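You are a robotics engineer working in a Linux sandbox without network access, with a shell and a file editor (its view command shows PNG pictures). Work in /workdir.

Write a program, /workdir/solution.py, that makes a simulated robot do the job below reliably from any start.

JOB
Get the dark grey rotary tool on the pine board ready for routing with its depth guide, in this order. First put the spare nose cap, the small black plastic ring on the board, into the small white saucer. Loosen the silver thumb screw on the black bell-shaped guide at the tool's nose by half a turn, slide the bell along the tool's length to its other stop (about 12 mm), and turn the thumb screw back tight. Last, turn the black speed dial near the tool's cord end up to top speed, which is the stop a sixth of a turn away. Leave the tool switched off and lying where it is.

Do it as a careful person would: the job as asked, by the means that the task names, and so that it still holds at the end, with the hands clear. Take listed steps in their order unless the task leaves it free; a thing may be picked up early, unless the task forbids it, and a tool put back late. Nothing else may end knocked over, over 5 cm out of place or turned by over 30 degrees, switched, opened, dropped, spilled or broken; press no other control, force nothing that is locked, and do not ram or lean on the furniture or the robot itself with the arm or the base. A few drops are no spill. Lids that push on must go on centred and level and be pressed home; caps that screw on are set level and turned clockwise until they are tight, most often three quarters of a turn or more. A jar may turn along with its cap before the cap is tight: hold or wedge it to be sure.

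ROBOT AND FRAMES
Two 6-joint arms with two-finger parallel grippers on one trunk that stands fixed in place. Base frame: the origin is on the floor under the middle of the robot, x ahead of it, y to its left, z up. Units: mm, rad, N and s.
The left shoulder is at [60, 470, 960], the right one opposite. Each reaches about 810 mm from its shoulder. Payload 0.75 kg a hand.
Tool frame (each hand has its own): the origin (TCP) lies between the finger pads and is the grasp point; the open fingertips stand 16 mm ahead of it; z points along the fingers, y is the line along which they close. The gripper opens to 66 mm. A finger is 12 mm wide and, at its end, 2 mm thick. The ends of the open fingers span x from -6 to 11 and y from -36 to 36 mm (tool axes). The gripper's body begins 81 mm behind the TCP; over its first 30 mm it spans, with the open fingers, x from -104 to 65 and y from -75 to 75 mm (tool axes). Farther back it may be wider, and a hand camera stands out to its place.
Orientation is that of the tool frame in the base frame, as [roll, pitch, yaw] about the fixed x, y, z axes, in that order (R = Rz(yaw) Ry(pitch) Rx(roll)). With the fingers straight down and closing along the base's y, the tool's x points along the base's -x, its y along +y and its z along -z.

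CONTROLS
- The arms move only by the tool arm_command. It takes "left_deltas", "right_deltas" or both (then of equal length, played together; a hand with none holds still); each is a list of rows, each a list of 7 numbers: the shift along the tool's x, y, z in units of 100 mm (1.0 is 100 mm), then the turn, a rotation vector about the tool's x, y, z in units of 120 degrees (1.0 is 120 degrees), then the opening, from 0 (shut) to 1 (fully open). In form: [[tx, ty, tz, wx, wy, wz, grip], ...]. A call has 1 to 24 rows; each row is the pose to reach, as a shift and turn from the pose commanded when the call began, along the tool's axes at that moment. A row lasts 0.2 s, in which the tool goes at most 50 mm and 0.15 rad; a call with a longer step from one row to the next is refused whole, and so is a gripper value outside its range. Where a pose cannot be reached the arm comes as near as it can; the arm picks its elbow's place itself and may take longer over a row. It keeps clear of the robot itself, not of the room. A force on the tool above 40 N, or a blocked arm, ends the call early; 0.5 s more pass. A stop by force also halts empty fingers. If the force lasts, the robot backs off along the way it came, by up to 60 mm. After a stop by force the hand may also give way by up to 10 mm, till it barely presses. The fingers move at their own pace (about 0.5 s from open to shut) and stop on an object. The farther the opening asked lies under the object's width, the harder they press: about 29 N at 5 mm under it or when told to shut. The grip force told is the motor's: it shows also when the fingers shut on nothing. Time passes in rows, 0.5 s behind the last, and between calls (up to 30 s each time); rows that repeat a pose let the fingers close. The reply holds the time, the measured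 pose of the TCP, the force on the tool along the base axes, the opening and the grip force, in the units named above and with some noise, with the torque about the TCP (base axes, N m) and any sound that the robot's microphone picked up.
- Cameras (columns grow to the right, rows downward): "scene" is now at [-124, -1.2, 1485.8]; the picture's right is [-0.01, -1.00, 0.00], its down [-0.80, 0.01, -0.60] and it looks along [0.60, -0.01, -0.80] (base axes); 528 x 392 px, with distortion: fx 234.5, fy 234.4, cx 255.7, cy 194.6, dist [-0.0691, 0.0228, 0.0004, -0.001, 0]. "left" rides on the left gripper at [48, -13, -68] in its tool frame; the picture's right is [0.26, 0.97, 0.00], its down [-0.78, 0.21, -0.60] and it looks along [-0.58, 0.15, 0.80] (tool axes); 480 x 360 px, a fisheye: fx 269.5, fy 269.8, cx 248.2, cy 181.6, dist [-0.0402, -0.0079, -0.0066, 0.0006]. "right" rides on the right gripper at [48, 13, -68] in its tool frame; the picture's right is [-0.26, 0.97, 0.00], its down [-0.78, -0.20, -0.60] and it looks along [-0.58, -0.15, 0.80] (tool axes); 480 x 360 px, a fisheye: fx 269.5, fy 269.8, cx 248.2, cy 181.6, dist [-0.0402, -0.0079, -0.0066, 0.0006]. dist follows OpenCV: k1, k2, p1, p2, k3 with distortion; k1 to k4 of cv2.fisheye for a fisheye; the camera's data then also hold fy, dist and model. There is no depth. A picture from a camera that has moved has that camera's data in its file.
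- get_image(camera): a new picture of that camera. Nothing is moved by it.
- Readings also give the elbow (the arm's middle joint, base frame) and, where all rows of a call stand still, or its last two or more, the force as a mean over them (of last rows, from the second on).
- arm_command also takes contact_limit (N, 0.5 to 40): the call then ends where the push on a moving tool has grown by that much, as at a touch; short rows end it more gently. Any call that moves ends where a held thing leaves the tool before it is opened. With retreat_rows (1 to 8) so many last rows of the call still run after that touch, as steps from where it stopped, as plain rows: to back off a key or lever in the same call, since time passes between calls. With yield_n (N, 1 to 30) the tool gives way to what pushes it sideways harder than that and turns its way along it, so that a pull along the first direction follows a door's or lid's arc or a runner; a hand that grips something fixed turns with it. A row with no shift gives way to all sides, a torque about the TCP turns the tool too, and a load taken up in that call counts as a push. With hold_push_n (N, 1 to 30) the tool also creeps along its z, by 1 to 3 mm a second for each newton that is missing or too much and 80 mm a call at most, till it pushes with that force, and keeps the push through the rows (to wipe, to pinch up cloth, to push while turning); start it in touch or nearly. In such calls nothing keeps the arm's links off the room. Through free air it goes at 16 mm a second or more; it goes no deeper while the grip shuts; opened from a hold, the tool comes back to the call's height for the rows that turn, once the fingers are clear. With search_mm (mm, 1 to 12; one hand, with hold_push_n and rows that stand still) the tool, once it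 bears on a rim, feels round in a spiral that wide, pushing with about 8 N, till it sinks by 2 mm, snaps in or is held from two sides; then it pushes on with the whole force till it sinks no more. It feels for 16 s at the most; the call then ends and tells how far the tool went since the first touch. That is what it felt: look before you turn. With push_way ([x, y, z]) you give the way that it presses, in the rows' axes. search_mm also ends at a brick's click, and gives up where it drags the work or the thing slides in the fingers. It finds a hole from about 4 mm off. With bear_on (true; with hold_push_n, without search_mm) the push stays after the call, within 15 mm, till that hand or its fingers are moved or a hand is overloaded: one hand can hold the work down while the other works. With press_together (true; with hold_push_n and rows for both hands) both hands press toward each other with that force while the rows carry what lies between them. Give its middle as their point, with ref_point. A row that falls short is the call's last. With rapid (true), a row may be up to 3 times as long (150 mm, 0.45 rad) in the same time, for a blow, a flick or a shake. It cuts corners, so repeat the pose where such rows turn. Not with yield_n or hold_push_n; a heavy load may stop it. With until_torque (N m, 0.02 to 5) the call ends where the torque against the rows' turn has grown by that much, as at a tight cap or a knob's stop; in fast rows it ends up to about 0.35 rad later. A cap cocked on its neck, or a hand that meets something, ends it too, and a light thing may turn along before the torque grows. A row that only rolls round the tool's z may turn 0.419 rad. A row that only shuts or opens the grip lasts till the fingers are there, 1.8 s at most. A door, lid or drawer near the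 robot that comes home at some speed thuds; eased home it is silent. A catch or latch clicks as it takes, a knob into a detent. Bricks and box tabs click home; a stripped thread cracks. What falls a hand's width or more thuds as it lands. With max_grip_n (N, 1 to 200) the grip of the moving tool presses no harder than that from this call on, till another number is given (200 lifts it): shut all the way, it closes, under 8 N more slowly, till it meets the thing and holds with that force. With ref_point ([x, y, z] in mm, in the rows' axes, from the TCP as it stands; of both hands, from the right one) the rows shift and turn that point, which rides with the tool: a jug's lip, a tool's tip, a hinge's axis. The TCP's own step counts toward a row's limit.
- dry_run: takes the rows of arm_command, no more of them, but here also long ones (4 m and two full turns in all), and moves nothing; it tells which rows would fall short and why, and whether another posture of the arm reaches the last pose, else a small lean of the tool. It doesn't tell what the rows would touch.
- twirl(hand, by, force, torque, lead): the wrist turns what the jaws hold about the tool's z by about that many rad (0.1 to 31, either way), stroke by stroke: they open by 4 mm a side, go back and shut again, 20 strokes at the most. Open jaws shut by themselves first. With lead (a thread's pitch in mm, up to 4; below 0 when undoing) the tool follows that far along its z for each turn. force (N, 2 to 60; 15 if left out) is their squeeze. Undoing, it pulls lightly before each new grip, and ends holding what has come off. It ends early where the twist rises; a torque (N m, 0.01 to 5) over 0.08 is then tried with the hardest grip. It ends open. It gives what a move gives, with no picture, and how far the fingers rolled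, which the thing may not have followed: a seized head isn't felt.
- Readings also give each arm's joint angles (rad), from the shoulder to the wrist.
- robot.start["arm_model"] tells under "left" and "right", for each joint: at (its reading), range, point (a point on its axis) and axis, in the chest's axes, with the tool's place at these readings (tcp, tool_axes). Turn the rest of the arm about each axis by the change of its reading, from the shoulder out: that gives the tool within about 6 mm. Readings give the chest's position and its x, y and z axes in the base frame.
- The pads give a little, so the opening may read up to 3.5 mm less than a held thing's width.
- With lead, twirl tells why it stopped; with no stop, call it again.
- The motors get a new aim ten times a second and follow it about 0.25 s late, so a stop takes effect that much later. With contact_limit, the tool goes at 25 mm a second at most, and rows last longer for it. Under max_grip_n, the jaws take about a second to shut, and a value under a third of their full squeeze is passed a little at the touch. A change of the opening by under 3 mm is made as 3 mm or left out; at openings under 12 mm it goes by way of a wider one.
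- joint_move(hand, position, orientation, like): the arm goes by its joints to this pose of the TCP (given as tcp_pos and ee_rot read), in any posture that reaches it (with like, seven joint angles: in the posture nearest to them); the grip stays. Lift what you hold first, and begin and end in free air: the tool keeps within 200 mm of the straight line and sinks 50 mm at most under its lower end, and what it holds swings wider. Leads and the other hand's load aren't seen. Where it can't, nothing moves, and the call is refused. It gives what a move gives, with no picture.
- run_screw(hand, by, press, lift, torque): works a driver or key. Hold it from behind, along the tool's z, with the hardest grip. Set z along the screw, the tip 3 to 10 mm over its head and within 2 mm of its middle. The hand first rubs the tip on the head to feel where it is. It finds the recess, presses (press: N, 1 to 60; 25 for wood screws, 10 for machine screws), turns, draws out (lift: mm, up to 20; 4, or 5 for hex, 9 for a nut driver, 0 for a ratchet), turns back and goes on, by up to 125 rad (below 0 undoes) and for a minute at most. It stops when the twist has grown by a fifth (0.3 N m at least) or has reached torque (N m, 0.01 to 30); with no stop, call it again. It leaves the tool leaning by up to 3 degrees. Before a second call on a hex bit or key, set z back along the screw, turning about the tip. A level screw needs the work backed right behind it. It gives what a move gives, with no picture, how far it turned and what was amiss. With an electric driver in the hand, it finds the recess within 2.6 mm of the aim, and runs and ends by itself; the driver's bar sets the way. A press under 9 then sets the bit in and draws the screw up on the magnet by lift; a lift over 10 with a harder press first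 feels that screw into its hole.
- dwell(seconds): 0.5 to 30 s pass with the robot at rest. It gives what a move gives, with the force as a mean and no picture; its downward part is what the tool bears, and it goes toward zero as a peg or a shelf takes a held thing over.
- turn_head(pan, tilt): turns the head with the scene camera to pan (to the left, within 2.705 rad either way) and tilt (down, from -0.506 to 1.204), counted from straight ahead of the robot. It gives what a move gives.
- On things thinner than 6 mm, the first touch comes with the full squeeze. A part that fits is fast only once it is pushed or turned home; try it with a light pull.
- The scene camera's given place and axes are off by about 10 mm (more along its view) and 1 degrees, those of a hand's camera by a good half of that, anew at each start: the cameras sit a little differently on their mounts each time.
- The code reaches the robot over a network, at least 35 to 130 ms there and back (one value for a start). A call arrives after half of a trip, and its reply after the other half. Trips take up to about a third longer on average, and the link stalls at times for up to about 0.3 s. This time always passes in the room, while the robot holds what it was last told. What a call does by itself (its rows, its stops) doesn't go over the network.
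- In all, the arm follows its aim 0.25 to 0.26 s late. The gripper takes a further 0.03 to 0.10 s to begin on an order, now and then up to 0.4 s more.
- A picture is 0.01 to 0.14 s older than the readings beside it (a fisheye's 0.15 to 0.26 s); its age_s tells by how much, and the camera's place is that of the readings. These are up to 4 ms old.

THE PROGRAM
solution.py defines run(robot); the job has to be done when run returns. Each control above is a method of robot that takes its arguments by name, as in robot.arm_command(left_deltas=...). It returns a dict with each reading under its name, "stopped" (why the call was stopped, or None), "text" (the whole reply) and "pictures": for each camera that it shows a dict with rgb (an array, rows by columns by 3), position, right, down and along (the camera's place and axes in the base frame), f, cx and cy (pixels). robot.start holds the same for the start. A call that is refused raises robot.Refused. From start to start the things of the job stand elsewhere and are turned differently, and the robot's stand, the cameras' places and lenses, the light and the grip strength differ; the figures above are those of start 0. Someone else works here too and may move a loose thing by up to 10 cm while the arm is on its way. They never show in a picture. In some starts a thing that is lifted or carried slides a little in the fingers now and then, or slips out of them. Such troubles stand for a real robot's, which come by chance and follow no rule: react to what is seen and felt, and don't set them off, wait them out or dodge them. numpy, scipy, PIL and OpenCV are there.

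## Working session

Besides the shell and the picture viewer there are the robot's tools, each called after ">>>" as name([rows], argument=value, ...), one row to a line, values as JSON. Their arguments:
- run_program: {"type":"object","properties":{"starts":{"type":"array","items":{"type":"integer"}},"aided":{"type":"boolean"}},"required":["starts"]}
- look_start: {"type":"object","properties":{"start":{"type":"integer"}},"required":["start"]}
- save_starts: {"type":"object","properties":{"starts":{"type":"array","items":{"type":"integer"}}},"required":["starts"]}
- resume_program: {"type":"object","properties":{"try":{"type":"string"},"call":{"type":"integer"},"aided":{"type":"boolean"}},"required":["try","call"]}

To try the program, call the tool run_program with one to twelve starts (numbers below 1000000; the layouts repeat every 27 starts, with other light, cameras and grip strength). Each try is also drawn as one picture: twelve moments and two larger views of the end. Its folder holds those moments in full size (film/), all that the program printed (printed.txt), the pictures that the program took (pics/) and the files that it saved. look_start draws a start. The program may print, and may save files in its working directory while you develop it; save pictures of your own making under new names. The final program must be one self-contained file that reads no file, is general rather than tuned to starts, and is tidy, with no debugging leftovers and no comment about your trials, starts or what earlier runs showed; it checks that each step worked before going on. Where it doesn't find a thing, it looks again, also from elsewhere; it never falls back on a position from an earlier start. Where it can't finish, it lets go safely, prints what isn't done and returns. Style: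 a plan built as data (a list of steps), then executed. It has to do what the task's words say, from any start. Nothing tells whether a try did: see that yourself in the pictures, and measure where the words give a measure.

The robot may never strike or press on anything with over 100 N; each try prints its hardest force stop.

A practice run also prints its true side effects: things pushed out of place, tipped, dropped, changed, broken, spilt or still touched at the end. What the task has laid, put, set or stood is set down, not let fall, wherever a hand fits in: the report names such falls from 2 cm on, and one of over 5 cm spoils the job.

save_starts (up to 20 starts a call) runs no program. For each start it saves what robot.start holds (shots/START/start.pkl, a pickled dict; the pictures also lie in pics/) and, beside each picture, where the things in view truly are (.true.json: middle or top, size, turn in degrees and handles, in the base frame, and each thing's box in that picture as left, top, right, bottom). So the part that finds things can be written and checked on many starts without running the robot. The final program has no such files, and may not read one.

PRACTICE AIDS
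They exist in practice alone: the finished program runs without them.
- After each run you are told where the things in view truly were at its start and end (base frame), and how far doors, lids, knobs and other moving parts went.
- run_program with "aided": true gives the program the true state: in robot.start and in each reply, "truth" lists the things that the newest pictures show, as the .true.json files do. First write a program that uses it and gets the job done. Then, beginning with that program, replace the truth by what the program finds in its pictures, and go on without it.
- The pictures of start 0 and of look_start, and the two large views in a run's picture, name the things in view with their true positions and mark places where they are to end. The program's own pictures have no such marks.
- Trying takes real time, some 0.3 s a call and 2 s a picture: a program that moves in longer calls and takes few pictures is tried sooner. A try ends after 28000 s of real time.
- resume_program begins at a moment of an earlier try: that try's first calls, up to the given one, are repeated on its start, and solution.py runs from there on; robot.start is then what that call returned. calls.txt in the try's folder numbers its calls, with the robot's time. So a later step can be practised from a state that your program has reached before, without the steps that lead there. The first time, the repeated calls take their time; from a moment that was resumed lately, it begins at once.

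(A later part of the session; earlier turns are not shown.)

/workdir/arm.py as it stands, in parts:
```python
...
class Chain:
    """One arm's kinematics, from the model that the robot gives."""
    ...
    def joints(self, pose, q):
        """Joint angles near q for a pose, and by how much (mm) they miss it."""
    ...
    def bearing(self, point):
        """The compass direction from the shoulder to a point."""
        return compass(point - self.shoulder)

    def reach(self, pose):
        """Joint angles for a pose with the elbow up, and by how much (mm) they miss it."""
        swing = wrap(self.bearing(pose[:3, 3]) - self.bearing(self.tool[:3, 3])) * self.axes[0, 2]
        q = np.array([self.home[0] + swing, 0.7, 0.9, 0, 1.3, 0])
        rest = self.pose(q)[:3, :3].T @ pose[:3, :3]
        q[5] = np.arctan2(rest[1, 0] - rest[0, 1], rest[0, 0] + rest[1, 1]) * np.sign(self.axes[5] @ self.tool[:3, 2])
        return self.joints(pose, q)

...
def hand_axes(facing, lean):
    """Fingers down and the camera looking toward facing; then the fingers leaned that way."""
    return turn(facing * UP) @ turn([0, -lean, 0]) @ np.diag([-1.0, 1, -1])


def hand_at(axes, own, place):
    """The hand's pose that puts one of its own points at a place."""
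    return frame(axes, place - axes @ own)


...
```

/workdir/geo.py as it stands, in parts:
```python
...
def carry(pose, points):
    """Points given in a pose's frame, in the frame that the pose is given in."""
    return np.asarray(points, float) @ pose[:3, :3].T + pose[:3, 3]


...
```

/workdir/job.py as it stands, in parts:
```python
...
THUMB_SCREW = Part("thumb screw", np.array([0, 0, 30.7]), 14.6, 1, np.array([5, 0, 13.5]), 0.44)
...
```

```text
truly, parts that move: depth guide bell slides from 0 (shut) to 12 (open) mm: -0 at the start, -0 to 12 on the way, 12 at the end; rotary tool speed dial turns from 0 (shut) to 180 (open) degrees: 120 at the start, 119.9 to 180 on the way, 180 at the end; rotary tool power switch slides from 0 (shut) to 13 (open) mm: 0 at the start, 0 to 0 on the way, 0 at the end; depth guide thumb screw turns from 0 (shut) to 180 (open) degrees: 0 at the start, 0 to 180 on the way, 0 at the end; shaft lock button slides from 0 (shut) to 3 (open) mm: -0 at the start, -0 to -0 on the way, -0 at the end; collet nut turns from 0 (shut) to 180 (open) degrees: 0 at the start, 0 to 0 on the way, 0 at the end; rotary tool spindle turns from 0 (shut) to 360 (open) degrees: 0 at the start, 0 to 0 on the way, -0 at the end
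................................................................................................................................................................................................................................................................................................................................................................................................................................................................................................................................................................................................................................................................................................................................................................................................................................................................................................................................................................................................................................................................................................................................................................................................................................................................................................................................................................................................................................................................................................................................................................................................................................................................................................................................................................................................................................................................................................................................................................................................................................................................................................................................................................................................................................................................................................................................................................................................................................................................................................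...................................................................................................

start 57: the program ran to its end; ended at 400 s after 242 calls; force stops 0; side effects: none; picture: runs/028_start57/film.png
truly, at the start (base frame, mm): nose cap middle [565.0, -76.0, 786.0], turned 90.0 degrees; oil saucer middle [439.0, -60.0, 795.0], turned 169.0 degrees; depth guide thumb screw middle [510.0, 27.0, 838.0], turned to 0.0 degrees (shut 0.0, open 180.0); depth guide bell middle [510.0, 10.0, 812.0], slid to -0.0 (shut 0.0, open 12.0); rotary tool speed dial middle [510.0, 173.0, 835.0], turned to 120.0 degrees (shut 0.0, open 180.0); collet wrench middle [460.0, -87.0, 780.0], turned 99.0 degrees; rotary tool power switch middle [510.0, 139.0, 834.0], slid to 0.0 (shut 0.0, open 13.0); rotary tool middle [510.0, 136.0, 805.0], turned -180.0 degrees; spiral cutting bit middle [509.0, -58.0, 780.0], turned 163.0 degrees; disc grinding stone middle [528.0, -84.0, 785.0], turned -74.0 degrees; depth guide middle [510.0, 29.0, 808.0], turned -180.0 degrees; pine board middle [487.0, 83.0, 769.0], turned 104.0 degrees
truly, at the end (base frame, mm): nose cap middle [438.0, -57.0, 795.0], turned 116.0 degrees; oil saucer middle [438.0, -59.0, 795.0], turned 170.0 degrees; depth guide bell middle [496.0, -4.0, 812.0], slid to 12.0 (shut 0.0, open 12.0); rotary tool speed dial middle [507.0, 170.0, 836.0], turned to 180.0 degrees (shut 0.0, open 180.0); rotary tool middle [505.0, 133.0, 806.0], turned 176.0 degrees; collet wrench middle [461.0, -88.0, 780.0], turned 96.0 degrees; pine board middle [487.0, 82.0, 769.0], turned 104.0 degrees
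truly, parts that move: depth guide thumb screw turns from 0 (shut) to 180 (open) degrees: 0 at the start, 0 to 180 on the way, 0.4 at the end; depth guide bell slides from 0 (shut) to 12 (open) mm: -0 at the start, -0 to 12 on the way, 12 at the end; rotary tool speed dial turns from 0 (shut) to 180 (open) degrees: 120 at the start, 120 to 180 on the way, 180 at the end; rotary tool power switch slides from 0 (shut) to 13 (open) mm: 0 at the start, 0 to 0 on the way, -0 at the end; shaft lock button slides from 0 (shut) to 3 (open) mm: -0 at the start, -0 to -0 on the way, -0 at the end; collet nut turns from 0 (shut) to 180 (open) degrees: 0 at the start, 0 to 0 on the way, 0 at the end; rotary tool spindle turns from 0 (shut) to 360 (open) degrees: 0 at the start, 0 to 0 on the way, -0 at the end
.....................................................................................................................................................................................................................................................................................................................................................................................................................................................................................................................................................................................................................................................................................................................................................................................................................................................................................................................................................................................................................................................................................................................................................................................................................................................................................................................................................................................................................................................................................................................................................................................................................................................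..............................................................................................................................................................................................................................................................................................................................................................................................................................................................................................................................................................................................................................................................................................................................................................................................................................................................................................................................................

start 58: the program ran to its end; ended at 406 s after 235 calls; force stops 0; side effects: none; picture: runs/028_start58/film.png
truly, at the start (base frame, mm): nose cap middle [565.0, -76.0, 786.0], turned 90.0 degrees; oil saucer middle [411.0, 139.0, 794.0], turned -1.0 degrees; depth guide bell middle [510.0, 10.0, 812.0], slid to -0.0 (shut 0.0, open 12.0); rotary tool speed dial middle [510.0, 173.0, 835.0], turned to 120.0 degrees (shut 0.0, open 180.0); rotary tool power switch middle [510.0, 139.0, 834.0], slid to 0.0 (shut 0.0, open 13.0); collet wrench middle [460.0, -87.0, 780.0], turned 99.0 degrees; rotary tool middle [510.0, 136.0, 805.0], turned -180.0 degrees; spiral cutting bit middle [509.0, -58.0, 780.0], turned 163.0 degrees; depth guide middle [510.0, 29.0, 808.0], turned -180.0 degrees; pine board middle [487.0, 83.0, 769.0], turned 104.0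 degrees; disc grinding stone middle [528.0, -84.0, 785.0], turned -74.0 degrees
truly, at the end (base frame, mm): nose cap middle [425.0, 136.0, 794.0], turned 111.0 degrees; oil saucer middle [415.0, 136.0, 794.0], turned -6.0 degrees; depth guide bell middle [509.0, -3.0, 812.0], slid to 12.0 (shut 0.0, open 12.0); rotary tool speed dial middle [506.0, 171.0, 836.0], turned to 180.0 degrees (shut 0.0, open 180.0); rotary tool middle [506.0, 134.0, 806.0], turned -179.0 degrees; collet wrench middle [460.0, -87.0, 780.0], turned 99.0 degrees; shaft lock button middle [508.0, 55.0, 825.0], slid to -0.0 (shut 0.0, open 3.0); pine board middle [487.0, 83.0, 769.0], turned 104.0 degrees
truly, parts that move: depth guide bell slides from 0 (shut) to 12 (open) mm: -0 at the start, -0 to 12 on the way, 12 at the end; rotary tool speed dial turns from 0 (shut) to 180 (open) degrees: 120 at the start, 120 to 180 on the way, 180 at the end; rotary tool power switch slides from 0 (shut) to 13 (open) mm: 0 at the start, 0 to 0 on the way, -0 at the end; depth guide thumb screw turns from 0 (shut) to 180 (open) degrees: 0 at the start, 0 to 180 on the way, 0 at the end; shaft lock button slides from 0 (shut) to 3 (open) mm: -0 at the start, -0 to -0 on the way, -0 at the end; collet nut turns from 0 (shut) to 180 (open) degrees: 0 at the start, 0 to 0 on the way, 0 at the end; rotary tool spindle turns from 0 (shut) to 360 (open) degrees: 0 at the start, 0 to 0 on the way, -0 at the end
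................................................................................................................................................................................................................................................................................................................................................................................................................................................................................................................................................................................................................................................................................................................................................................................................................................................................................................................................................................................................................................................................................................................................................................................................................................................................................................................................................................................................................................................................................................................................................................................................................................................................................................................................................................................................................................................................................................................................................................................................................................................................................................................................................................................................................................................................................................................................................................................................................................................................................................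...................................................................................................

start 59: the program ran to its end; ended at 393 s after 233 calls; force stops 0; side effects: none; picture: runs/028_start59/film.png
truly, at the start (base frame, mm): nose cap middle [515.0, -76.0, 786.0], turned 90.0 degrees; oil saucer middle [369.0, 29.0, 794.0], turned 174.0 degrees; depth guide thumb screw middle [460.0, 27.0, 838.0], turned to 0.0 degrees (shut 0.0, open 180.0); depth guide bell middle [460.0, 10.0, 812.0], slid to -0.0 (shut 0.0, open 12.0); rotary tool speed dial middle [460.0, 173.0, 835.0], turned to 120.0 degrees (shut 0.0, open 180.0); rotary tool power switch middle [460.0, 139.0, 834.0], slid to 0.0 (shut 0.0, open 13.0); rotary tool middle [460.0, 136.0, 805.0], turned -180.0 degrees; collet wrench middle [410.0, -87.0, 780.0], turned 99.0 degrees; depth guide middle [460.0, 29.0, 808.0], turned -180.0 degrees; spiral cutting bit middle [459.0, -58.0, 780.0], turned 163.0 degrees; pine board middle [437.0, 83.0, 769.0], turned 104.0 degrees; disc grinding stone middle [478.0, -84.0, 785.0], turned -74.0 degrees
truly, at the end (base frame, mm): nose cap middle [371.0, 30.0, 794.0], turned 128.0 degrees; oil saucer middle [369.0, 29.0, 794.0], turned 174.0 degrees; depth guide thumb screw middle [450.0, 14.0, 838.0], turned to 1.9 degrees (shut 0.0, open 180.0); depth guide bell middle [449.0, -3.0, 812.0], slid to 12.0 (shut 0.0, open 12.0); rotary tool speed dial middle [458.0, 171.0, 835.0], turned to 180.0 degrees (shut 0.0, open 180.0); rotary tool power switch middle [457.0, 137.0, 834.0], slid to -0.0 (shut 0.0, open 13.0); rotary tool middle [456.0, 135.0, 805.0], turned 177.0 degrees; collet wrench middle [410.0, -87.0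, 780.0], turned 99.0 degrees; shaft lock button middle [452.0, 55.0, 825.0], slid to -0.0 (shut 0.0, open 3.0); pine board middle [437.0, 83.0, 769.0], turned 104.0 degrees; disc grinding stone middle [478.0, -84.0, 785.0], turned -74.0 degrees; wire brush wheel middle [700.0, -428.0, 784.0], turned 90.0 degrees; sanding drum middle [700.0, -460.0, 786.0], turned 90.0 degrees
truly, parts that move: depth guide thumb screw turns from 0 (shut) to 180 (open) degrees: 0 at the start, 0 to 180 on the way, 1.9 at the end; depth guide bell slides from 0 (shut) to 12 (open) mm: -0 at the start, -0 to 12 on the way, 12 at the end; rotary tool speed dial turns from 0 (shut) to 180 (open) degrees: 120 at the start, 120 to 180 on the way, 180 at the end; rotary tool power switch slides from 0 (shut) to 13 (open) mm: 0 at the start, 0 to 0 on the way, -0 at the end; shaft lock button slides from 0 (shut) to 3 (open) mm: -0 at the start, -0 to -0 on the way, -0 at the end; collet nut turns from 0 (shut) to 180 (open) degrees: 0 at the start, 0 to 0 on the way, 0 at the end; rotary tool spindle turns from 0 (shut) to 360 (open) degrees: 0 at the start, 0 to 0 on the way, -0 at the end
.........................................................................................................................................................................................................................................................................................................................................................................................................................................................................................................................................................................................................................................................................................................................................................................................................................................................................................................................................................................................................................................................................................................................................................................................................................................................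..........................................................................................................................................................................................................................................................................................................................................................................................................................................................................................................................................................................................................................................................................................................................................................................................................................................................................................................................................................................................................................................................................................................................................................................................................................................................................................................................................

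start 60: the program ran to its end; ended at 385 s after 241 calls; force stops 0; side effects: none; picture: runs/028_start60/film.png
truly, at the start (base frame, mm): nose cap middle [565.0, -126.0, 786.0], turned 90.0 degrees; oil saucer middle [413.0, 2.0, 794.0], turned -166.0 degrees; depth guide thumb screw middle [510.0, -23.0, 838.0], turned to 0.0 degrees (shut 0.0, open 180.0); depth guide bell middle [510.0, -39.0, 812.0], slid to -0.0 (shut 0.0, open 12.0); rotary tool speed dial middle [510.0, 123.0, 835.0], turned to 120.0 degrees (shut 0.0, open 180.0); collet wrench middle [460.0, -137.0, 780.0], turned 99.0 degrees; rotary tool power switch middle [510.0, 89.0, 834.0], slid to 0.0 (shut 0.0, open 13.0); disc grinding stone middle [528.0, -134.0, 785.0], turned -74.0 degrees; spiral cutting bit middle [509.0, -108.0, 780.0], turned 163.0 degrees; rotary tool middle [510.0, 86.0, 805.0], turned -180.0 degrees; router bit middle [510.0, -39.0, 809.0], turned -180.0 degrees; shaft lock button middle [510.0, 7.0, 825.0], slid to -0.0 (shut 0.0, open 3.0); depth guide middle [510.0, -21.0, 808.0], turned -180.0 degrees; pine board middle [487.0, 33.0, 769.0], turned 104.0 degrees; felt polishing bob middle [750.0, -446.0, 785.0], turned 90.0 degrees
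truly, at the end (base frame, mm): nose cap middle [416.0, 3.0, 794.0], turned 120.0 degrees; oil saucer middle [413.0, 2.0, 794.0], turned -166.0 degrees; depth guide bell middle [513.0, -53.0, 812.0], slid to 12.0 (shut 0.0, open 12.0); rotary tool speed dial middle [508.0, 122.0, 836.0], turned to 180.0 degrees (shut 0.0, open 180.0); collet wrench middle [460.0, -137.0, 780.0], turned 99.0 degrees; disc grinding stone middle [528.0, -134.0, 785.0], turned -74.0 degrees; spiral cutting bit middle [509.0, -108.0, 780.0], turned 163.0 degrees; rotary tool middle [509.0, 85.0, 806.0], turned -179.0 degrees
truly, parts that move: depth guide thumb screw turns from 0 (shut) to 180 (open) degrees: 0 at the start, 0 to 180 on the way, 0 at the end; depth guide bell slides from 0 (shut) to 12 (open) mm: -0 at the start, -0 to 12 on the way, 12 at the end; rotary tool speed dial turns from 0 (shut) to 180 (open) degrees: 120 at the start, 120 to 180 on the way, 180 at the end; rotary tool power switch slides from 0 (shut) to 13 (open) mm: 0 at the start, 0 to 0 on the way, 0 at the end; shaft lock button slides from 0 (shut) to 3 (open) mm: -0 at the start, -0 to -0 on the way, -0 at the end; collet nut turns from 0 (shut) to 180 (open) degrees: 0 at the start, 0 to 0 on the way, 0 at the end; rotary tool spindle turns from 0 (shut) to 360 (open) degrees: 0 at the start, 0 to 0 on the way, -0 at the end
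................................................................................................................................................................................................................................................................................................................................................................................................................................................................................................................................................................................................................................................................................................................................................................................................................................................................................................................................................................................................................................................................................................................................................................................................................................................................................................................................................................................................................................................................................................................................................................................................................................................................................................................................................................................................................................................................................................................................................................................................................................................................................................................................................................................................................................................................................................................................................................................................................................................................................................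...................................................................................................

start 61: the program ran to its end; ended at 424 s after 254 calls; force stops 0; side effects: none; picture: runs/028_start61/film.png
truly, at the start (base frame, mm): nose cap middle [565.0, -26.0, 786.0], turned 90.0 degrees; oil saucer middle [444.0, 16.0, 794.0], turned -2.0 degrees; depth guide bell middle [510.0, 60.0, 812.0], slid to -0.0 (shut 0.0, open 12.0); rotary tool speed dial middle [510.0, 223.0, 835.0], turned to 120.0 degrees (shut 0.0, open 180.0); rotary tool power switch middle [510.0, 189.0, 834.0], slid to 0.0 (shut 0.0, open 13.0); shaft lock button middle [510.0, 106.0, 825.0], slid to -0.0 (shut 0.0, open 3.0); rotary tool middle [510.0, 186.0, 805.0], turned -180.0 degrees; depth guide middle [510.0, 79.0, 808.0], turned -180.0 degrees; pine board middle [487.0, 133.0, 769.0], turned 104.0 degrees; collet wrench middle [460.0, -37.0, 780.0], turned 99.0 degrees; disc grinding stone middle [528.0, -34.0, 785.0], turned -74.0 degrees
truly, at the end (base frame, mm): nose cap middle [443.0, 7.0, 794.0], turned 108.0 degrees; oil saucer middle [438.0, 8.0, 794.0], turned -12.0 degrees; depth guide bell middle [509.0, 47.0, 812.0], slid to 12.0 (shut 0.0, open 12.0); rotary tool speed dial middle [506.0, 222.0, 836.0], turned to 180.0 degrees (shut 0.0, open 180.0); rotary tool middle [506.0, 185.0, 806.0], turned -179.0 degrees; shaft lock button middle [508.0, 105.0, 825.0], slid to -0.0 (shut 0.0, open 3.0); pine board middle [487.0, 133.0, 769.0], turned 104.0 degrees; depth guide middle [508.0, 78.0, 808.0], turned -179.0 degrees
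truly, parts that move: depth guide bell slides from 0 (shut) to 12 (open) mm: -0 at the start, -0 to 12 on the way, 12 at the end; rotary tool speed dial turns from 0 (shut) to 180 (open) degrees: 120 at the start, 120 to 180 on the way, 180 at the end; rotary tool power switch slides from 0 (shut) to 13 (open) mm: 0 at the start, 0 to 0 on the way, -0 at the end; shaft lock button slides from 0 (shut) to 3 (open) mm: -0 at the start, -0 to -0 on the way, -0 at the end; depth guide thumb screw turns from 0 (shut) to 180 (open) degrees: 0 at the start, 0 to 180 on the way, 0 at the end; collet nut turns from 0 (shut) to 180 (open) degrees: 0 at the start, 0 to 0 on the way, 0 at the end; rotary tool spindle turns from 0 (shut) to 360 (open) degrees: 0 at the start, 0 to 0 on the way, -0 at the end
.......................................................................................................................................................................................................................................................................................................................................................................................................................................................................................................................................................................................................................................................................................................................................................................................................................................................................................................................................................................................................................................................................................................................................................................................................................................................................................................................................................................................................................................................................................................................................................................................................................................................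............................................................................................................................................................................................................................................................................................................................................................................................................................................................................................................................................................................................................................................................................................................................................................................................................................................................................................................................................

start 62: the program ran to its end; ended at 411 s after 244 calls; force stops 0; side effects: none; picture: runs/028_start62/film.png
truly, at the start (base frame, mm): nose cap middle [565.0, -126.0, 786.0], turned 90.0 degrees; oil saucer middle [425.0, -4.0, 794.0], turned -94.0 degrees; depth guide bell middle [510.0, -39.0, 812.0], slid to -0.0 (shut 0.0, open 12.0); rotary tool speed dial middle [510.0, 123.0, 835.0], turned to 120.0 degrees (shut 0.0, open 180.0); rotary tool power switch middle [510.0, 89.0, 834.0], slid to 0.0 (shut 0.0, open 13.0); collet wrench middle [460.0, -137.0, 780.0], turned 99.0 degrees; rotary tool middle [510.0, 86.0, 805.0], turned -180.0 degrees; spiral cutting bit middle [509.0, -108.0, 780.0], turned 163.0 degrees; disc grinding stone middle [528.0, -134.0, 785.0], turned -74.0 degrees; pine board middle [487.0, 33.0, 769.0], turned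 104.0 degrees; depth guide middle [510.0, -21.0, 808.0], turned -180.0 degrees
truly, at the end (base frame, mm): nose cap middle [425.0, -2.0, 794.0], turned 117.0 degrees; oil saucer middle [425.0, -4.0, 794.0], turned -94.0 degrees; depth guide bell middle [513.0, -53.0, 812.0], slid to 12.0 (shut 0.0, open 12.0); rotary tool speed dial middle [506.0, 121.0, 836.0], turned to 180.0 degrees (shut 0.0, open 180.0); collet wrench middle [460.0, -137.0, 780.0], turned 99.0 degrees; disc grinding stone middle [528.0, -134.0, 785.0], turned -74.0 degrees; spiral cutting bit middle [509.0, -108.0, 780.0], turned 163.0 degrees; rotary tool middle [507.0, 84.0, 806.0], turned -178.0 degrees
truly, parts that move: depth guide bell slides from 0 (shut) to 12 (open) mm: -0 at the start, -0 to 12 on the way, 12 at the end; rotary tool speed dial turns from 0 (shut) to 180 (open) degrees: 120 at the start, 119.4 to 180 on the way, 180 at the end; rotary tool power switch slides from 0 (shut) to 13 (open) mm: 0 at the start, 0 to 0 on the way, -0 at the end; depth guide thumb screw turns from 0 (shut) to 180 (open) degrees: 0 at the start, 0 to 180 on the way, 0 at the end; shaft lock button slides from 0 (shut) to 3 (open) mm: -0 at the start, -0 to -0 on the way, -0 at the end; collet nut turns from 0 (shut) to 180 (open) degrees: 0 at the start, 0 to 0 on the way, 0 at the end
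................................................................................................................................................................................................................................................................................................................................................................................................................................................................................................................................................................................................................................................................................................................................................................................................................................................................................................................................................................................................................................................................................................................................................................................................................................................................................................................................................................................................................................................................................................................................................................................................................................................................................................................................................................................................................................................................................................................................................................................................................................................................................................................................................................................................................................................................................................................................................................................................................................................................................................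...................................................................................................

start 63: the program ran to its end; ended at 391 s after 234 calls; force stops 0; side effects: none; picture: runs/028_start63/film.png
truly, at the start (base frame, mm): nose cap middle [565.0, -76.0, 786.0], turned 90.0 degrees; oil saucer middle [395.0, 152.0, 794.0], turned 156.0 degrees; depth guide bell middle [510.0, 10.0, 812.0], slid to -0.0 (shut 0.0, open 12.0); rotary tool speed dial middle [510.0, 173.0, 835.0], turned to 120.0 degrees (shut 0.0, open 180.0); collet wrench middle [460.0, -87.0, 780.0], turned 99.0 degrees; spiral cutting bit middle [509.0, -58.0, 780.0], turned 163.0 degrees; disc grinding stone middle [528.0, -84.0, 785.0], turned -74.0 degrees; depth guide middle [510.0, 29.0, 808.0], turned -180.0 degrees; rotary tool power switch middle [510.0, 139.0, 834.0], slid to 0.0 (shut 0.0, open 13.0); pine board middle [487.0, 83.0, 769.0], turned 104.0 degrees; rotary tool middle [510.0, 136.0, 805.0], turned -180.0 degrees
truly, at the end (base frame, mm): nose cap middle [395.0, 155.0, 794.0], turned 135.0 degrees; oil saucer middle [393.0, 150.0, 794.0], turned 157.0 degrees; depth guide bell middle [501.0, -3.0, 812.0], slid to 12.0 (shut 0.0, open 12.0); rotary tool speed dial middle [508.0, 172.0, 836.0], turned to 180.0 degrees (shut 0.0, open 180.0); rotary tool middle [506.0, 135.0, 806.0], turned 178.0 degrees; collet wrench middle [460.0, -87.0, 780.0], turned 99.0 degrees; pine board middle [487.0, 83.0, 769.0], turned 104.0 degrees
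truly, parts that move: depth guide bell slides from 0 (shut) to 12 (open) mm: -0 at the start, -0 to 12 on the way, 12 at the end; rotary tool speed dial turns from 0 (shut) to 180 (open) degrees: 120 at the start, 120 to 180 on the way, 180 at the end; rotary tool power switch slides from 0 (shut) to 13 (open) mm: 0 at the start, 0 to 0 on the way, -0 at the end; depth guide thumb screw turns from 0 (shut) to 180 (open) degrees: 0 at the start, 0 to 180 on the way, 0.5 at the end; shaft lock button slides from 0 (shut) to 3 (open) mm: -0 at the start, -0 to -0 on the way, -0 at the end; collet nut turns from 0 (shut) to 180 (open) degrees: 0 at the start, 0 to 0 on the way, 0 at the end; rotary tool spindle turns from 0 (shut) to 360 (open) degrees: 0 at the start, 0 to 0 on the way, 0 at the end
......................................................................................................................................................................................................................................................................................................................................................................................................................................................................................................................................................................................................................................................................................................................................................................................................................................................................................................................................................................................................................................................................................................................................................................................................................................................................................................................................................................................................................................................................................................................................................................................................................................................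.............................................................................................................................................................................................................................................................................................................................................................................................................................................................................................................................................................................................................................................................................................................................................................................................................................................................................................................................................

start 64: the program ran to its end; ended at 828 s after 494 calls; force stops 0; side effects: none; picture: runs/028_start64/film.png
truly, at the start (base frame, mm): nose cap middle [565.0, -26.0, 786.0], turned 90.0 degrees; oil saucer middle [424.0, 107.0, 794.0], turned 174.0 degrees; depth guide thumb screw middle [510.0, 77.0, 838.0], turned to 0.0 degrees (shut 0.0, open 180.0); depth guide bell middle [510.0, 61.0, 812.0], slid to -0.0 (shut 0.0, open 12.0); rotary tool speed dial middle [510.0, 223.0, 835.0], turned to 120.0 degrees (shut 0.0, open 180.0); collet wrench middle [460.0, -37.0, 780.0], turned 99.0 degrees; disc grinding stone middle [528.0, -34.0, 785.0], turned -74.0 degrees; depth guide middle [510.0, 79.0, 808.0], turned -180.0 degrees; rotary tool power switch middle [510.0, 189.0, 834.0], slid to 0.0 (shut 0.0, open 13.0); rotary tool middle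 [510.0, 186.0, 805.0], turned -180.0 degrees; pine board middle [487.0, 133.0, 769.0], turned 104.0 degrees
truly, at the end (base frame, mm): nose cap middle [428.0, 112.0, 794.0], turned 126.0 degrees; oil saucer middle [424.0, 107.0, 794.0], turned 172.0 degrees; depth guide bell middle [503.0, 44.0, 811.0], slid to 12.0 (shut 0.0, open 12.0); rotary tool speed dial middle [507.0, 218.0, 836.0], turned to 120.0 degrees (shut 0.0, open 180.0); rotary tool power switch middle [507.0, 184.0, 835.0], slid to -0.0 (shut 0.0, open 13.0); rotary tool middle [506.0, 182.0, 806.0], turned 179.0 degrees; shaft lock button middle [506.0, 102.0, 825.0], slid to -0.0 (shut 0.0, open 3.0); pine board middle [486.0, 132.0, 769.0], turned 104.0 degrees; depth guide middle [505.0, 75.0, 808.0], turned -180.0 degrees
truly, parts that move: depth guide thumb screw turns from 0 (shut) to 180 (open) degrees: 0 at the start, 0 to 180 on the way, 69.2 at the end; depth guide bell slides from 0 (shut) to 12 (open) mm: -0 at the start, -0 to 12 on the way, 12 at the end; rotary tool speed dial turns from 0 (shut) to 180 (open) degrees: 120 at the start, 120 to 120 on the way, 120 at the end; rotary tool power switch slides from 0 (shut) to 13 (open) mm: 0 at the start, 0 to 0 on the way, -0 at the end; shaft lock button slides from 0 (shut) to 3 (open) mm: -0 at the start, -0 to -0 on the way, -0 at the end; collet nut turns from 0 (shut) to 180 (open) degrees: 0 at the start, 0 to 0 on the way, 0 at the end; rotary tool spindle turns from 0 (shut) to 360 (open) degrees: 0 at the start, 0 to 0 on the way, -0 at the end
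................................................................................................................................................................................................................................................................................................................................................................................................................................................................................................................................................................................................................................................................................................................................................................................................................................................................................................................................................................................................................................................................................................................................................................................................................................................................................................................................................................................................................................................................................................................................................................................................................................................................................................................................................................................................................................................................................................................................................................................................................................................................................................................................................................................................................................................................................................................................................................................................................................................................................................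...................................................................................................

start 65: the program ran to its end; ended at 398 s after 234 calls; force stops 0; side effects: none; picture: runs/028_start65/film.png
truly, at the start (base frame, mm): nose cap middle [565.0, -76.0, 786.0], turned 90.0 degrees; oil saucer middle [413.0, 90.0, 794.0], turned -139.0 degrees; depth guide bell middle [510.0, 10.0, 812.0], slid to -0.0 (shut 0.0, open 12.0); rotary tool speed dial middle [510.0, 173.0, 835.0], turned to 120.0 degrees (shut 0.0, open 180.0); rotary tool power switch middle [510.0, 139.0, 834.0], slid to 0.0 (shut 0.0, open 13.0); collet wrench middle [460.0, -87.0, 780.0], turned 99.0 degrees; rotary tool middle [510.0, 136.0, 805.0], turned -180.0 degrees; spiral cutting bit middle [509.0, -58.0, 780.0], turned 163.0 degrees; depth guide middle [510.0, 29.0, 808.0], turned -180.0 degrees; disc grinding stone middle [528.0, -84.0, 785.0], turned -74.0 degrees; pine board middle [487.0, 83.0, 769.0], turned 104.0 degrees
truly, at the end (base frame, mm): nose cap middle [417.0, 89.0, 794.0], turned 117.0 degrees; oil saucer middle [414.0, 87.0, 794.0], turned -142.0 degrees; depth guide bell middle [512.0, -3.0, 812.0], slid to 12.0 (shut 0.0, open 12.0); rotary tool speed dial middle [507.0, 171.0, 836.0], turned to 180.0 degrees (shut 0.0, open 180.0); rotary tool middle [508.0, 135.0, 806.0], turned -178.0 degrees; collet wrench middle [460.0, -87.0, 780.0], turned 99.0 degrees
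truly, parts that move: depth guide bell slides from 0 (shut) to 12 (open) mm: -0 at the start, -0 to 12 on the way, 12 at the end; rotary tool speed dial turns from 0 (shut) to 180 (open) degrees: 120 at the start, 120 to 180 on the way, 180 at the end; rotary tool power switch slides from 0 (shut) to 13 (open) mm: 0 at the start, 0 to 0 on the way, -0 at the end; depth guide thumb screw turns from 0 (shut) to 180 (open) degrees: 0 at the start, 0 to 180 on the way, 0 at the end; shaft lock button slides from 0 (shut) to 3 (open) mm: -0 at the start, -0 to -0 on the way, -0 at the end; collet nut turns from 0 (shut) to 180 (open) degrees: 0 at the start, 0 to 0 on the way, 0 at the end; rotary tool spindle turns from 0 (shut) to 360 (open) degrees: 0 at the start, 0 to 0 on the way, -0 at the end
.......................................................................................................................................................................................................................................................................................................................................................................................................................................................................................................................................................................................................................................................................................................................................................................................................................................................................................................................................................................................................................................................................................................................................................................................................................................................................................................................................................................................................................................................................................................................................................................................................................................................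............................................................................................................................................................................................................................................................................................................................................................................................................................................................................................................................................................................................................................................................................................................................................................................................................................................................................................................................................
```

```bash
cd /workdir; for r in runs/028_*; do echo "$r $(grep -c -E 'Could|STOP|SOUND|LOST' $r/printed.txt) $(grep -c False $r/printed.txt) $(grep mount $r/printed.txt | awk '{print $NF}' | tr '\n' ' ')"; done; grep -v -E 'peaks|meas|cap gap|^\.\.\.' runs/028_start64/printed.txt | awk '/== loosen/{f=1} f' | grep -v '  see' | cut -c1-135 | sed 's/ dial 120.0//' | head -70
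```

```text
runs/028_start54 0 1 0.88 0.91 
runs/028_start55 0 3 0.92 0.91 
runs/028_start56 0 0 0.96 0.87 
runs/028_start57 0 0 0.91 0.81 
runs/028_start58 0 0 0.81 0.78 
runs/028_start59 0 0 0.81 0.86 
runs/028_start60 0 0 0.93 0.84 
runs/028_start61 0 2 0.84 0.91 
runs/028_start62 0 0 0.93 0.92 
runs/028_start63 0 0 0.95 0.89 
runs/028_start64 5 20 0.84 0.81 
runs/028_start65 0 0 0.96 0.86 
== loosen the thumb screw
> slide 0.2 t 131.9 | screw 0.0 510 77 838 bell 0.0 yaw -180.0
  trim True 6 elbow 0.58 lean 40 z [ 3.2 -7.2 -7.1  2.2 -1.6 -3.3  1.3] [-0.9 -0.8  1.3]
> held True gap 13.6 miss [1.6 0.2 1.7] ang -26 t 150.2 | screw 0.0 509 77 838 bell -0.0 yaw 180.0
> held True gap 13.2 miss [0.7 1.1 1.8] ang 26 t 155.5 | screw 42.0 511 78 838 bell -0.0 yaw -179.0
  trim True 4 elbow 0.57 lean 41 z [ 3.9 -6.8 -5.8  0.  -0.1] [ 0.1 -0.1 -0.1]
> held False gap 13.2 miss [ 1.7  0.2 -4.9] ang -26 t 167.9 | screw 27.0 511 77 838 bell 0.0 yaw -179.0
  trim True 2 elbow 0.57 lean 41 z [-5.3 -1.5 -0.1] [-0.7 -0.6 -0.1]
> held True gap 13.2 miss [ 0.6 -0.3  0.4] ang -26 t 173.5 | screw 27.1 511 77 838 bell -0.0 yaw -179.0
> held True gap 13.2 miss [ 0.7 -0.1  0.3] ang 26 t 178.9 | screw 76.7 511 77 838 bell -0.0 yaw -179.0
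  trim True 5 elbow 0.55 lean 40 z [ 3.2 -3.6 -4.9 -4.6  3.4 -1.2] [-0.3 -1.2 -1.2]
> held False gap 0.0 miss [ 3.4  1.1 -7.1] ang -26 t 192.3 | screw 71.5 515 78 838 bell 0.0 yaw -178.0
  trim True 2 elbow 0.56 lean 42 z [-6.5 -2.2 -0.2] [-0.8 -0.7 -0.2]
> held True gap 13.6 miss [ 0.9 -0.2  0.2] ang -26 t 197.4 | screw 72.6 514 78 838 bell 0.0 yaw -178.0
> held True gap 13.2 miss [0.8 0.2 0.1] ang 26 t 202.8 | screw 113.0 513 75 839 bell 1.2 yaw -178.0
  trim True 5 elbow 0.53 lean 40 z [ 3.   0.  -5.6 -5.8  3.2 -0.9] [-0.3 -1.5 -0.9]
> held False gap 0.0 miss [ 6.8  3.1 -5.6] ang -26 t 216.4 | screw 110.1 521 79 838 bell -0.0 yaw -175.0
  trim True 2 elbow 0.56 lean 44 z [-5.6 -2.7 -0.5] [-0.6 -0.4 -0.5]
> held True gap 13.6 miss [-0.4 -0.7 -0.6] ang -26 t 221.6 | screw 108.6 521 78 838 bell 1.3 yaw -175.0
> held True gap 13.6 miss [ 0.6 -1.2 -0.8] ang 26 t 227.0 | screw 155.8 517 71 838 bell 6.2 yaw -176.0
  trim True 9 elbow 0.51 lean 38 z [ 3.9 -8.4 -6.6 -5.5 -5.2  2.8 -5.1 -5.6 -5.2  0.7] [-0.5 -0.1  0.7]
> held True gap 13.6 miss [2.5 0.5 1.5] ang -26 t 244.9 | screw 155.9 518 69 838 bell 8.3 yaw -176.0
> held True gap 13.2 miss [1.1 2.  1.2] ang 26 t 250.5 | screw 180.0 520 71 839 bell 7.1 yaw -175.0
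> end t 250.5 | screw 180.0 520 71 839 bell 7.1 yaw -175.0
== slide the bell to its other stop
  trim True 9 elbow 0.48 lean 40 z [  2.4  -8.4   2.4 -10.6  -3.3  -2.9   1.6  -5.1  -5.1  -0. ] [-0.2 -0.  -0. ]
> held True gap 13.6 miss [ 0.8 -0.2  1.7] ang -26 t 267.2 | screw 179.6 521 72 838 bell 6.5 yaw -175.0
> slide 6.6 t 267.2 | screw 179.6 521 72 838 bell 6.5 yaw -175.0
> slide 11.2 t 270.8 | screw 179.4 520 67 838 bell 11.1 yaw -175.0
> slide 12.0 t 274.2 | screw 179.1 519 64 838 bell 12.0 yaw -175.0
> end t 274.2 | screw 179.1 519 64 838 bell 12.0 yaw -175.0
== tighten the thumb screw
  trim True 4 elbow 0.45 lean 37 z [-5.8  1.7 -0.7 -7.5  0. ] [-0.2 -0.1  0. ]
> held True gap 13.6 miss [0.6 0.2 2.3] ang 26 t 287.6 | screw 179.1 520 65 838 bell 11.9 yaw -175.0
> held True gap 13.2 miss [1.4 4.1 1.4] ang -25 t 296.1 | screw 129.8 518 62 838 bell 12.0 yaw -175.0
  trim True 11 elbow 0.46 lean 36 z [-13.9   6.2   2.8  -5.5  -1.7   2.1   2.9   3.1  -1.7   7.8  -7.    1. ] [-0.  0.  1.]
> held True gap 13.6 miss [ 0.7  0.4 -0.4] ang 26 t 316.1 | screw 129.7 520 63 838 bell 12.0 yaw -175.0
> held True gap 13.6 miss [ 1.6  0.3 -0.2] ang -26 t 323.9 | screw 83.5 517 61 839 bell 12.0 yaw -176.0
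  trim False 2 elbow 0.34 lean 30 z [-12.7  -0.1 -34.8] [-116.1 -179.7  -34.8]
Could not tighten the thumb screw: arm_command was refused: row 1 steps farther than a row can; nothing moved.
== take the hands clear
> end t 352.2 | screw 83.5 489 60 834 bell 12.0 yaw 179.0
== find the rotary tool
> end t 358.8 | screw 83.5 489 60 834 bell 12.0 yaw 179.0
== steady the tool by its body
  trim True 8 elbow 1.48 lean 25 z [-6.6 -1.8 -1.  -0.9 -0.8 -1.3 -0.8 -0.6 -0.5] [-0.5 -0.7 -0.5]
> end t 400.4 | screw 83.5 488 60 834 bell 12.0 yaw 178.0
== loosen the thumb screw
  trim True 2 elbow 0.77 lean 39 z [2.7 2.6 1.4] [ 0.3 -1.3  1.4]
> held False gap 0.0 miss [ 0.8 -1.2 -2.9] ang -26 t 437.3 | screw 83.6 488 61 834 bell 12.0 yaw 179.0
  trim True 2 elbow 0.77 lean 39 z [-3.2 -3.1  1. ] [ 0.4 -0.5  1. ]
> held False gap 0.0 miss [ 2.6 -3.5  0.8] ang -26 t 443.2 | screw 68.1 488 59 834 bell 12.0 yaw 179.0
  trim True 1 elbow 0.76 lean 39 z [ 0.5 -1. ] [ 0.6 -0.5 -1. ]
> held False gap 0.0 miss [ 0.7  0.2 -1.5] ang -26 t 448.4 | screw 68.6 488 59 834 bell 12.0 yaw 179.0
  trim True 4 elbow 0.76 lean 39 z [-2.3 -2.2 -2.2 -2.2 -1.5] [ 0.   0.7 -1.5]
> held False gap 0.0 miss [-0.5  0.8 -1. ] ang -26 t 455.1 | screw 68.6 488 59 834 bell 12.0 yaw 179.0
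Could not loosen the thumb screw: the fingers got no good hold of the thumb screw.
== take the hands clear
> end t 477.2 | screw 68.6 488 59 834 bell 12.0 yaw 179.0
== find the rotary tool
> end t 483.8 | screw 68.6 488 59 834 bell 12.0 yaw 179.0
== steady the tool by its body
  trim True 9 elbow 1.49 lean 25 z [-6.5 -1.6 -0.7 -0.7 -0.9 -0.8 -0.8 -0.7 -1.4  0.1] [-0.3  0.6  0.1]
> end t 525.9 | screw 68.6 488 59 834 bell 12.0 yaw 179.0
== loosen the thumb screw
  trim True 3 elbow 0.76 lean 39 z [-0.7  2.6 -2.   0.6] [-0.4 -0.3  0.6]
> held False gap 0.0 miss [-0.5  0.3  0.8] ang -26 t 565.7 | screw 68.7 488 60 834 bell 12.0 yaw 179.0
  trim True 0 elbow 0.76 lean 39 z [0.9] [0.7 0.4 0.9]
> held False gap 0.0 miss [-0.4  0.1 -1.3] ang -26 t 569.0 | screw 68.7 488 60 834 bell 12.0 yaw 179.0
  trim True 1 elbow 0.76 lean 39 z [-0.6  0.2] [-0.8 -0.5  0.2]
```

```bash
cd /workdir; cat > hh.py <<'EOF'
import sys,pickle
from job import *
np.set_printoptions(precision=3,suppress=True,linewidth=200)
run=sys.argv[1]; t0,t1=map(float,sys.argv[2:4]); k=int(sys.argv[4]) if len(sys.argv)>4 else 1
pics,trims,hist=pickle.load(open(f'runs/{run}/log.pkl','rb'))
st=pickle.load(open('shots/10/start.pkl','rb')); ch=Chain(st,['left','right'][k])
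for j,(name,t,arms) in enumerate(hist):
    if t0<=t<=t1:
        pose,aim,gap,F=arms[k]
        if name=='get_image': print('  img'); continue
        if name=='arm_command': aim=hist[j+1][2][k][1] if hist[j+1][0]!='joint_move' else aim
        q,m=ch.joints(pose,aim)
        print(name[:5],t,carry(pose,[5,0,13.5]).round(1),'aim',aim[[1,2,4]],'q',q[[1,2,4]],'d',(aim-q)*1000//1,gap,np.round(F))
EOF
python3 hh.py 028_start64 296 336; grep -n -E '^(1[89][0-9]|2[0-3][0-9])' runs/028_start64/calls.txt | tail -32 | cut -c1-260 | awk '$0~/ 32[4-9]\.| 33[0-6]\./'
```

```text
arm_c 296.1 [512.4  71.2 840.7] aim [1.132 0.438 1.018] q [1.155 0.453 1.007] d [ -3. -23. -16.  -4.  11.  -1.] 13.2 [16. 24.  2.]
  img
arm_c 297.6 [512.5  70.2 840.5] aim [1.132 0.438 1.018] q [1.154 0.456 1.009] d [ -3. -22. -19.   0.   9.  -5.] 29.2 [-5. -6. -2.]
  img
arm_c 303.9 [514.7  71.7 851.5] aim [1.129 0.431 1.024] q [1.154 0.422 1.028] d [ -4. -25.   8.   9.  -5.  -9.] 29.2 [4. 6. 2.]
  img
joint 305.1 [513.9  68.9 831.3] aim [1.126 0.465 0.989] q [1.159 0.472 0.989] d [ -3. -33.  -8.   7.   0.  -8.] 29.2 [16. 16. -1.]
joint 306.1 [513.7  68.5 834.7] aim [1.134 0.441 1.007] q [1.157 0.464 1.   ] d [ -2. -23. -24.  -3.   6.   6.] 29.2 [-13. -12.  -2.]
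joint 307.0 [515.2  70.3 843.1] aim [1.131 0.449 0.994] q [1.15  0.455 1.002] d [ -2. -20.  -7.   4.  -8.  -4.] 29.2 [-14. -14.   1.]
joint 307.9 [515.1  70.8 839.3] aim [1.128 0.461 0.99 ] q [1.159 0.45  1.   ] d [ -3. -31.  11.   6. -11. -11.] 29.2 [10. 11.  1.]
joint 308.8 [514.9  68.8 835.4] aim [1.133 0.452 1.   ] q [1.156 0.465 0.995] d [ -1. -24. -13.  -4.   5.   0.] 29.2 [12. 12.  1.]
joint 309.7 [514.5  69.2 834.6] aim [1.133 0.444 1.   ] q [1.157 0.467 0.993] d [ -2. -25. -23.   5.   7.   2.] 29.2 [-2. -2. -1.]
joint 310.6 [514.3  69.  834.4] aim [1.132 0.446 1.003] q [1.155 0.47  0.991] d [ -2. -24. -25.   2.  11.   3.] 29.2 [15. 14. -0.]
joint 311.5 [514.8  70.2 839.3] aim [1.132 0.442 1.002] q [1.153 0.461 0.996] d [ -3. -21. -20.   3.   6.   2.] 29.2 [-15. -14.  -1.]
joint 312.4 [513.7  68.9 829.7] aim [1.129 0.46  0.991] q [1.159 0.479 0.983] d [ -2. -30. -19.  -2.   8.   5.] 29.2 [ 6.  6. -3.]
joint 313.3 [515.6  69.7 844.6] aim [1.132 0.444 1.005] q [1.153 0.443 1.012] d [ -1. -21.   0.   1.  -7.  -3.] 29.2 [-20. -18.   1.]
joint 314.2 [515.4  69.7 836.6] aim [1.127 0.465 0.988] q [1.16  0.455 0.997] d [ -2. -34.  10.   8.  -9. -10.] 29.2 [13. 12.  1.]
arm_c 316.1 [515.4  69.6 838.1] aim [1.127 0.465 0.988] q [1.154 0.464 0.993] d [ -2. -27.   1.   6.  -6.  -7.] 13.6 [-12. -12.   1.]
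  img
arm_c 318.6 [513.9  68.1 838.1] aim [1.13  0.44  1.029] q [1.155 0.458 1.01 ] d [ -8. -25. -18. -11.  18.   3.] 13.6 [20. 22.  1.]
arm_c 323.9 [510.8  69.5 843.5] aim [1.13  0.437 1.032] q [1.158 0.433 1.037] d [ -4. -29.   4.  -3.  -6.   0.] 13.6 [-16. -23.  -3.]
  img
arm_c 325.5 [511.3  69.2 843.4] aim [1.13  0.437 1.032] q [1.159 0.431 1.038] d [ -3. -29.   5.  -6.  -7.   3.] 29.6 [2. 4. 1.]
  img
arm_c 331.2 [514.4  71.  850.3] aim [1.132 0.423 1.027] q [1.161 0.41  1.039] d [ -3. -29.  12.   5. -13. -10.] 29.6 [-17. -17.  -1.]
  img
joint 332.5 [515.7  69.3 837.7] aim [1.132 0.45  0.999] q [1.162 0.434 1.013] d [  0. -30.  16.   4. -14.  -5.] 29.6 [12. 10.  1.]
joint 334.7 [361.9 -80.4 872.4] aim [1.118 0.35  2.146] q [1.146 0.36  2.139] d [  0. -28. -11.   1.   7.   1.] 29.6 [6. 6. 1.]
joint 336.0 [361.5 -80.6 871.9] aim [1.118 0.35  2.146] q [1.148 0.36  2.139] d [  0. -31. -11.   0.   7.  -1.] 29.6 [8. 6. 0.]
211:211 324.0 s get_image
212:212 325.5 s arm_command
213:213 325.6 s get_image
214:214 331.2 s arm_command
215:215 331.3 s get_image
216:216 332.5 s joint_move
217:217 334.7 s joint_move
218:218 336.0 s joint_move
219:219 336.8 s joint_move
```

```bash
cd /workdir; cat runs/02[2-8]_*/printed.txt | grep '  trim' | awk '{b=int($5*10)/10; n[b]++; s[b]+=$3; if($2=="False") f[b]++; if($3>4) m[b]++} END{for(b in n) printf "%.1f n %d mean %.1f >4: %d false %d\n", b,n[b],s[b]/n[b],m[b],f[b]}' | sort -n; for r in 028_start61 028_start55 027_start48 026_start17 022_start7 022_start10; do echo $r $(awk '/== loosen/{f=1} /== turn/{f=0} f' runs/$r/printed.txt | grep '  trim' | awk '{printf "%s/%s/%s ",$5,$7,$3}'); done; cat > t.py <<'EOF'
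import pickle
from job import *
np.set_printoptions(precision=2,suppress=True,linewidth=200)
st=pickle.load(open('shots/10/start.pkl','rb')); ch=Chain(st,'right')
leans=np.radians([30,35,40,45,50,55,60])
for place in [(510,27,838),(460,77,838),(510,77,838),(560,27,838),(520,87,838)]:
    place=np.array(place,float)
    for tw in (-.45,0,.45):
        print(place,tw,np.array([ch.reach(hand_at(hand_axes(ch.bearing(place)+tw,l),THUMB_SCREW.own,place))[0][2] for l in leans]))
print(ch.limits.T, ch.points)
EOF
python3 t.py
```

```text
0.3 n 1 mean 2.0 >4: 0 false 1
0.4 n 3 mean 8.0 >4: 2 false 0
0.5 n 15 mean 4.1 >4: 7 false 0
0.6 n 15 mean 2.2 >4: 1 false 0
0.7 n 60 mean 1.8 >4: 3 false 0
0.8 n 121 mean 1.7 >4: 4 false 0
0.9 n 142 mean 1.7 >4: 9 false 0
1.0 n 139 mean 1.9 >4: 8 false 3
1.1 n 34 mean 2.0 >4: 4 false 0
1.2 n 34 mean 2.1 >4: 4 false 1
1.3 n 24 mean 4.4 >4: 7 false 2
1.4 n 37 mean 2.4 >4: 5 false 0
1.5 n 17 mean 4.1 >4: 5 false 1
1.6 n 8 mean 2.8 >4: 1 false 0
1.7 n 8 mean 4.5 >4: 3 false 0
1.8 n 1 mean 1.0 >4: 0 false 0
028_start61 0.85/55/1 0.87/55/1 0.87/55/1 0.88/56/1 0.80/54/4 0.74/48/1 0.76/49/1 0.68/36/1 0.69/36/1 0.68/35/2 0.71/37/1 0.73/37/4 0.74/37/1 0.73/35/1
028_start55 0.79/37/2 0.79/38/2 0.77/35/2 0.77/36/0 0.77/35/3 0.77/35/4 0.78/36/3 0.77/29/2 0.78/29/1 0.78/29/2 0.81/29/4 0.81/29/1 0.83/30/2 0.83/29/2 0.84/29/1
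027_start48 0.76/32/1 0.75/32/3 0.74/31/1 0.73/30/1 0.74/31/1 0.74/31/1 0.72/29/1 0.73/30/7 0.72/29/1 0.73/29/1 0.74/29/2 0.74/30/2 0.74/27/1
026_start17 0.69/46/2 0.71/46/1 0.71/46/1 0.71/45/1 0.72/46/2 0.72/46/2 0.68/35/3 0.70/36/2 0.71/35/2 0.72/36/3 0.73/37/1 0.72/34/6
022_start7 0.81/52/2 0.80/53/3 0.78/51/1 0.78/50/1 0.78/51/5 0.76/50/1 0.67/37/2 0.68/36/2 0.69/36/3 0.68/36/1 0.70/36/2
022_start10 0.57/41/2 0.56/40/3 0.57/40/3 0.56/39/6 0.57/40/1 0.58/40/5 0.59/37/6 0.61/37/3 0.62/36/1 0.63/38/2 0.63/37/1 0.63/38/8 0.67/39/1
[510.  27. 838.] -0.45 [0.74 0.9  1.02 1.12 1.2  1.27 1.32]
[510.  27. 838.] 0 [0.87 1.02 1.14 1.25 1.33 1.4  1.46]
[510.  27. 838.] 0.45 [0.74 0.9  1.02 1.12 1.2  1.27 1.32]
[460.  77. 838.] -0.45 [0.64 0.82 0.96 1.06 1.15 1.22 1.27]
[460.  77. 838.] 0 [0.79 0.96 1.09 1.2  1.29 1.36 1.42]
[460.  77. 838.] 0.45 [0.64 0.82 0.96 1.06 1.15 1.22 1.28]
[510.  77. 838.] -0.45 [0.36 0.36 0.61 0.78 0.9  0.99 1.06]
[510.  77. 838.] 0 [0.36 0.61 0.82 0.96 1.07 1.16 1.23]
[510.  77. 838.] 0.45 [0.36 0.36 0.61 0.78 0.9  0.99 1.06]
[560.  27. 838.] -0.45 [0.36 0.39 0.66 0.82 0.93 1.02 1.09]
[560.  27. 838.] 0 [0.36 0.66 0.85 0.99 1.1  1.19 1.26]
[560.  27. 838.] 0.45 [0.36 0.39 0.66 0.82 0.93 1.02 1.09]
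[520.  87. 838.] -0.45 [0.36 0.36 0.36 0.59 0.75 0.86 0.94]
[520.  87. 838.] 0 [0.36 0.36 0.64 0.83 0.96 1.06 1.14]
[520.  87. 838.] 0.45 [0.36 0.36 0.36 0.59 0.75 0.86 0.94]
[[-2.99 -1.76  0.36 -2.99 -1.77 -2.99]
 [ 2.99  1.16  3.05  2.99  2.14  2.99]] [[  60.  -470.   912. ]
 [  60.  -470.   960. ]
 [ 164.  -330.2 1211.4]
 [ 283.2 -170.  1199.6]
 [ 342.8  -90.  1193.8]
 [ 342.1  -91.2 1089. ]]
```

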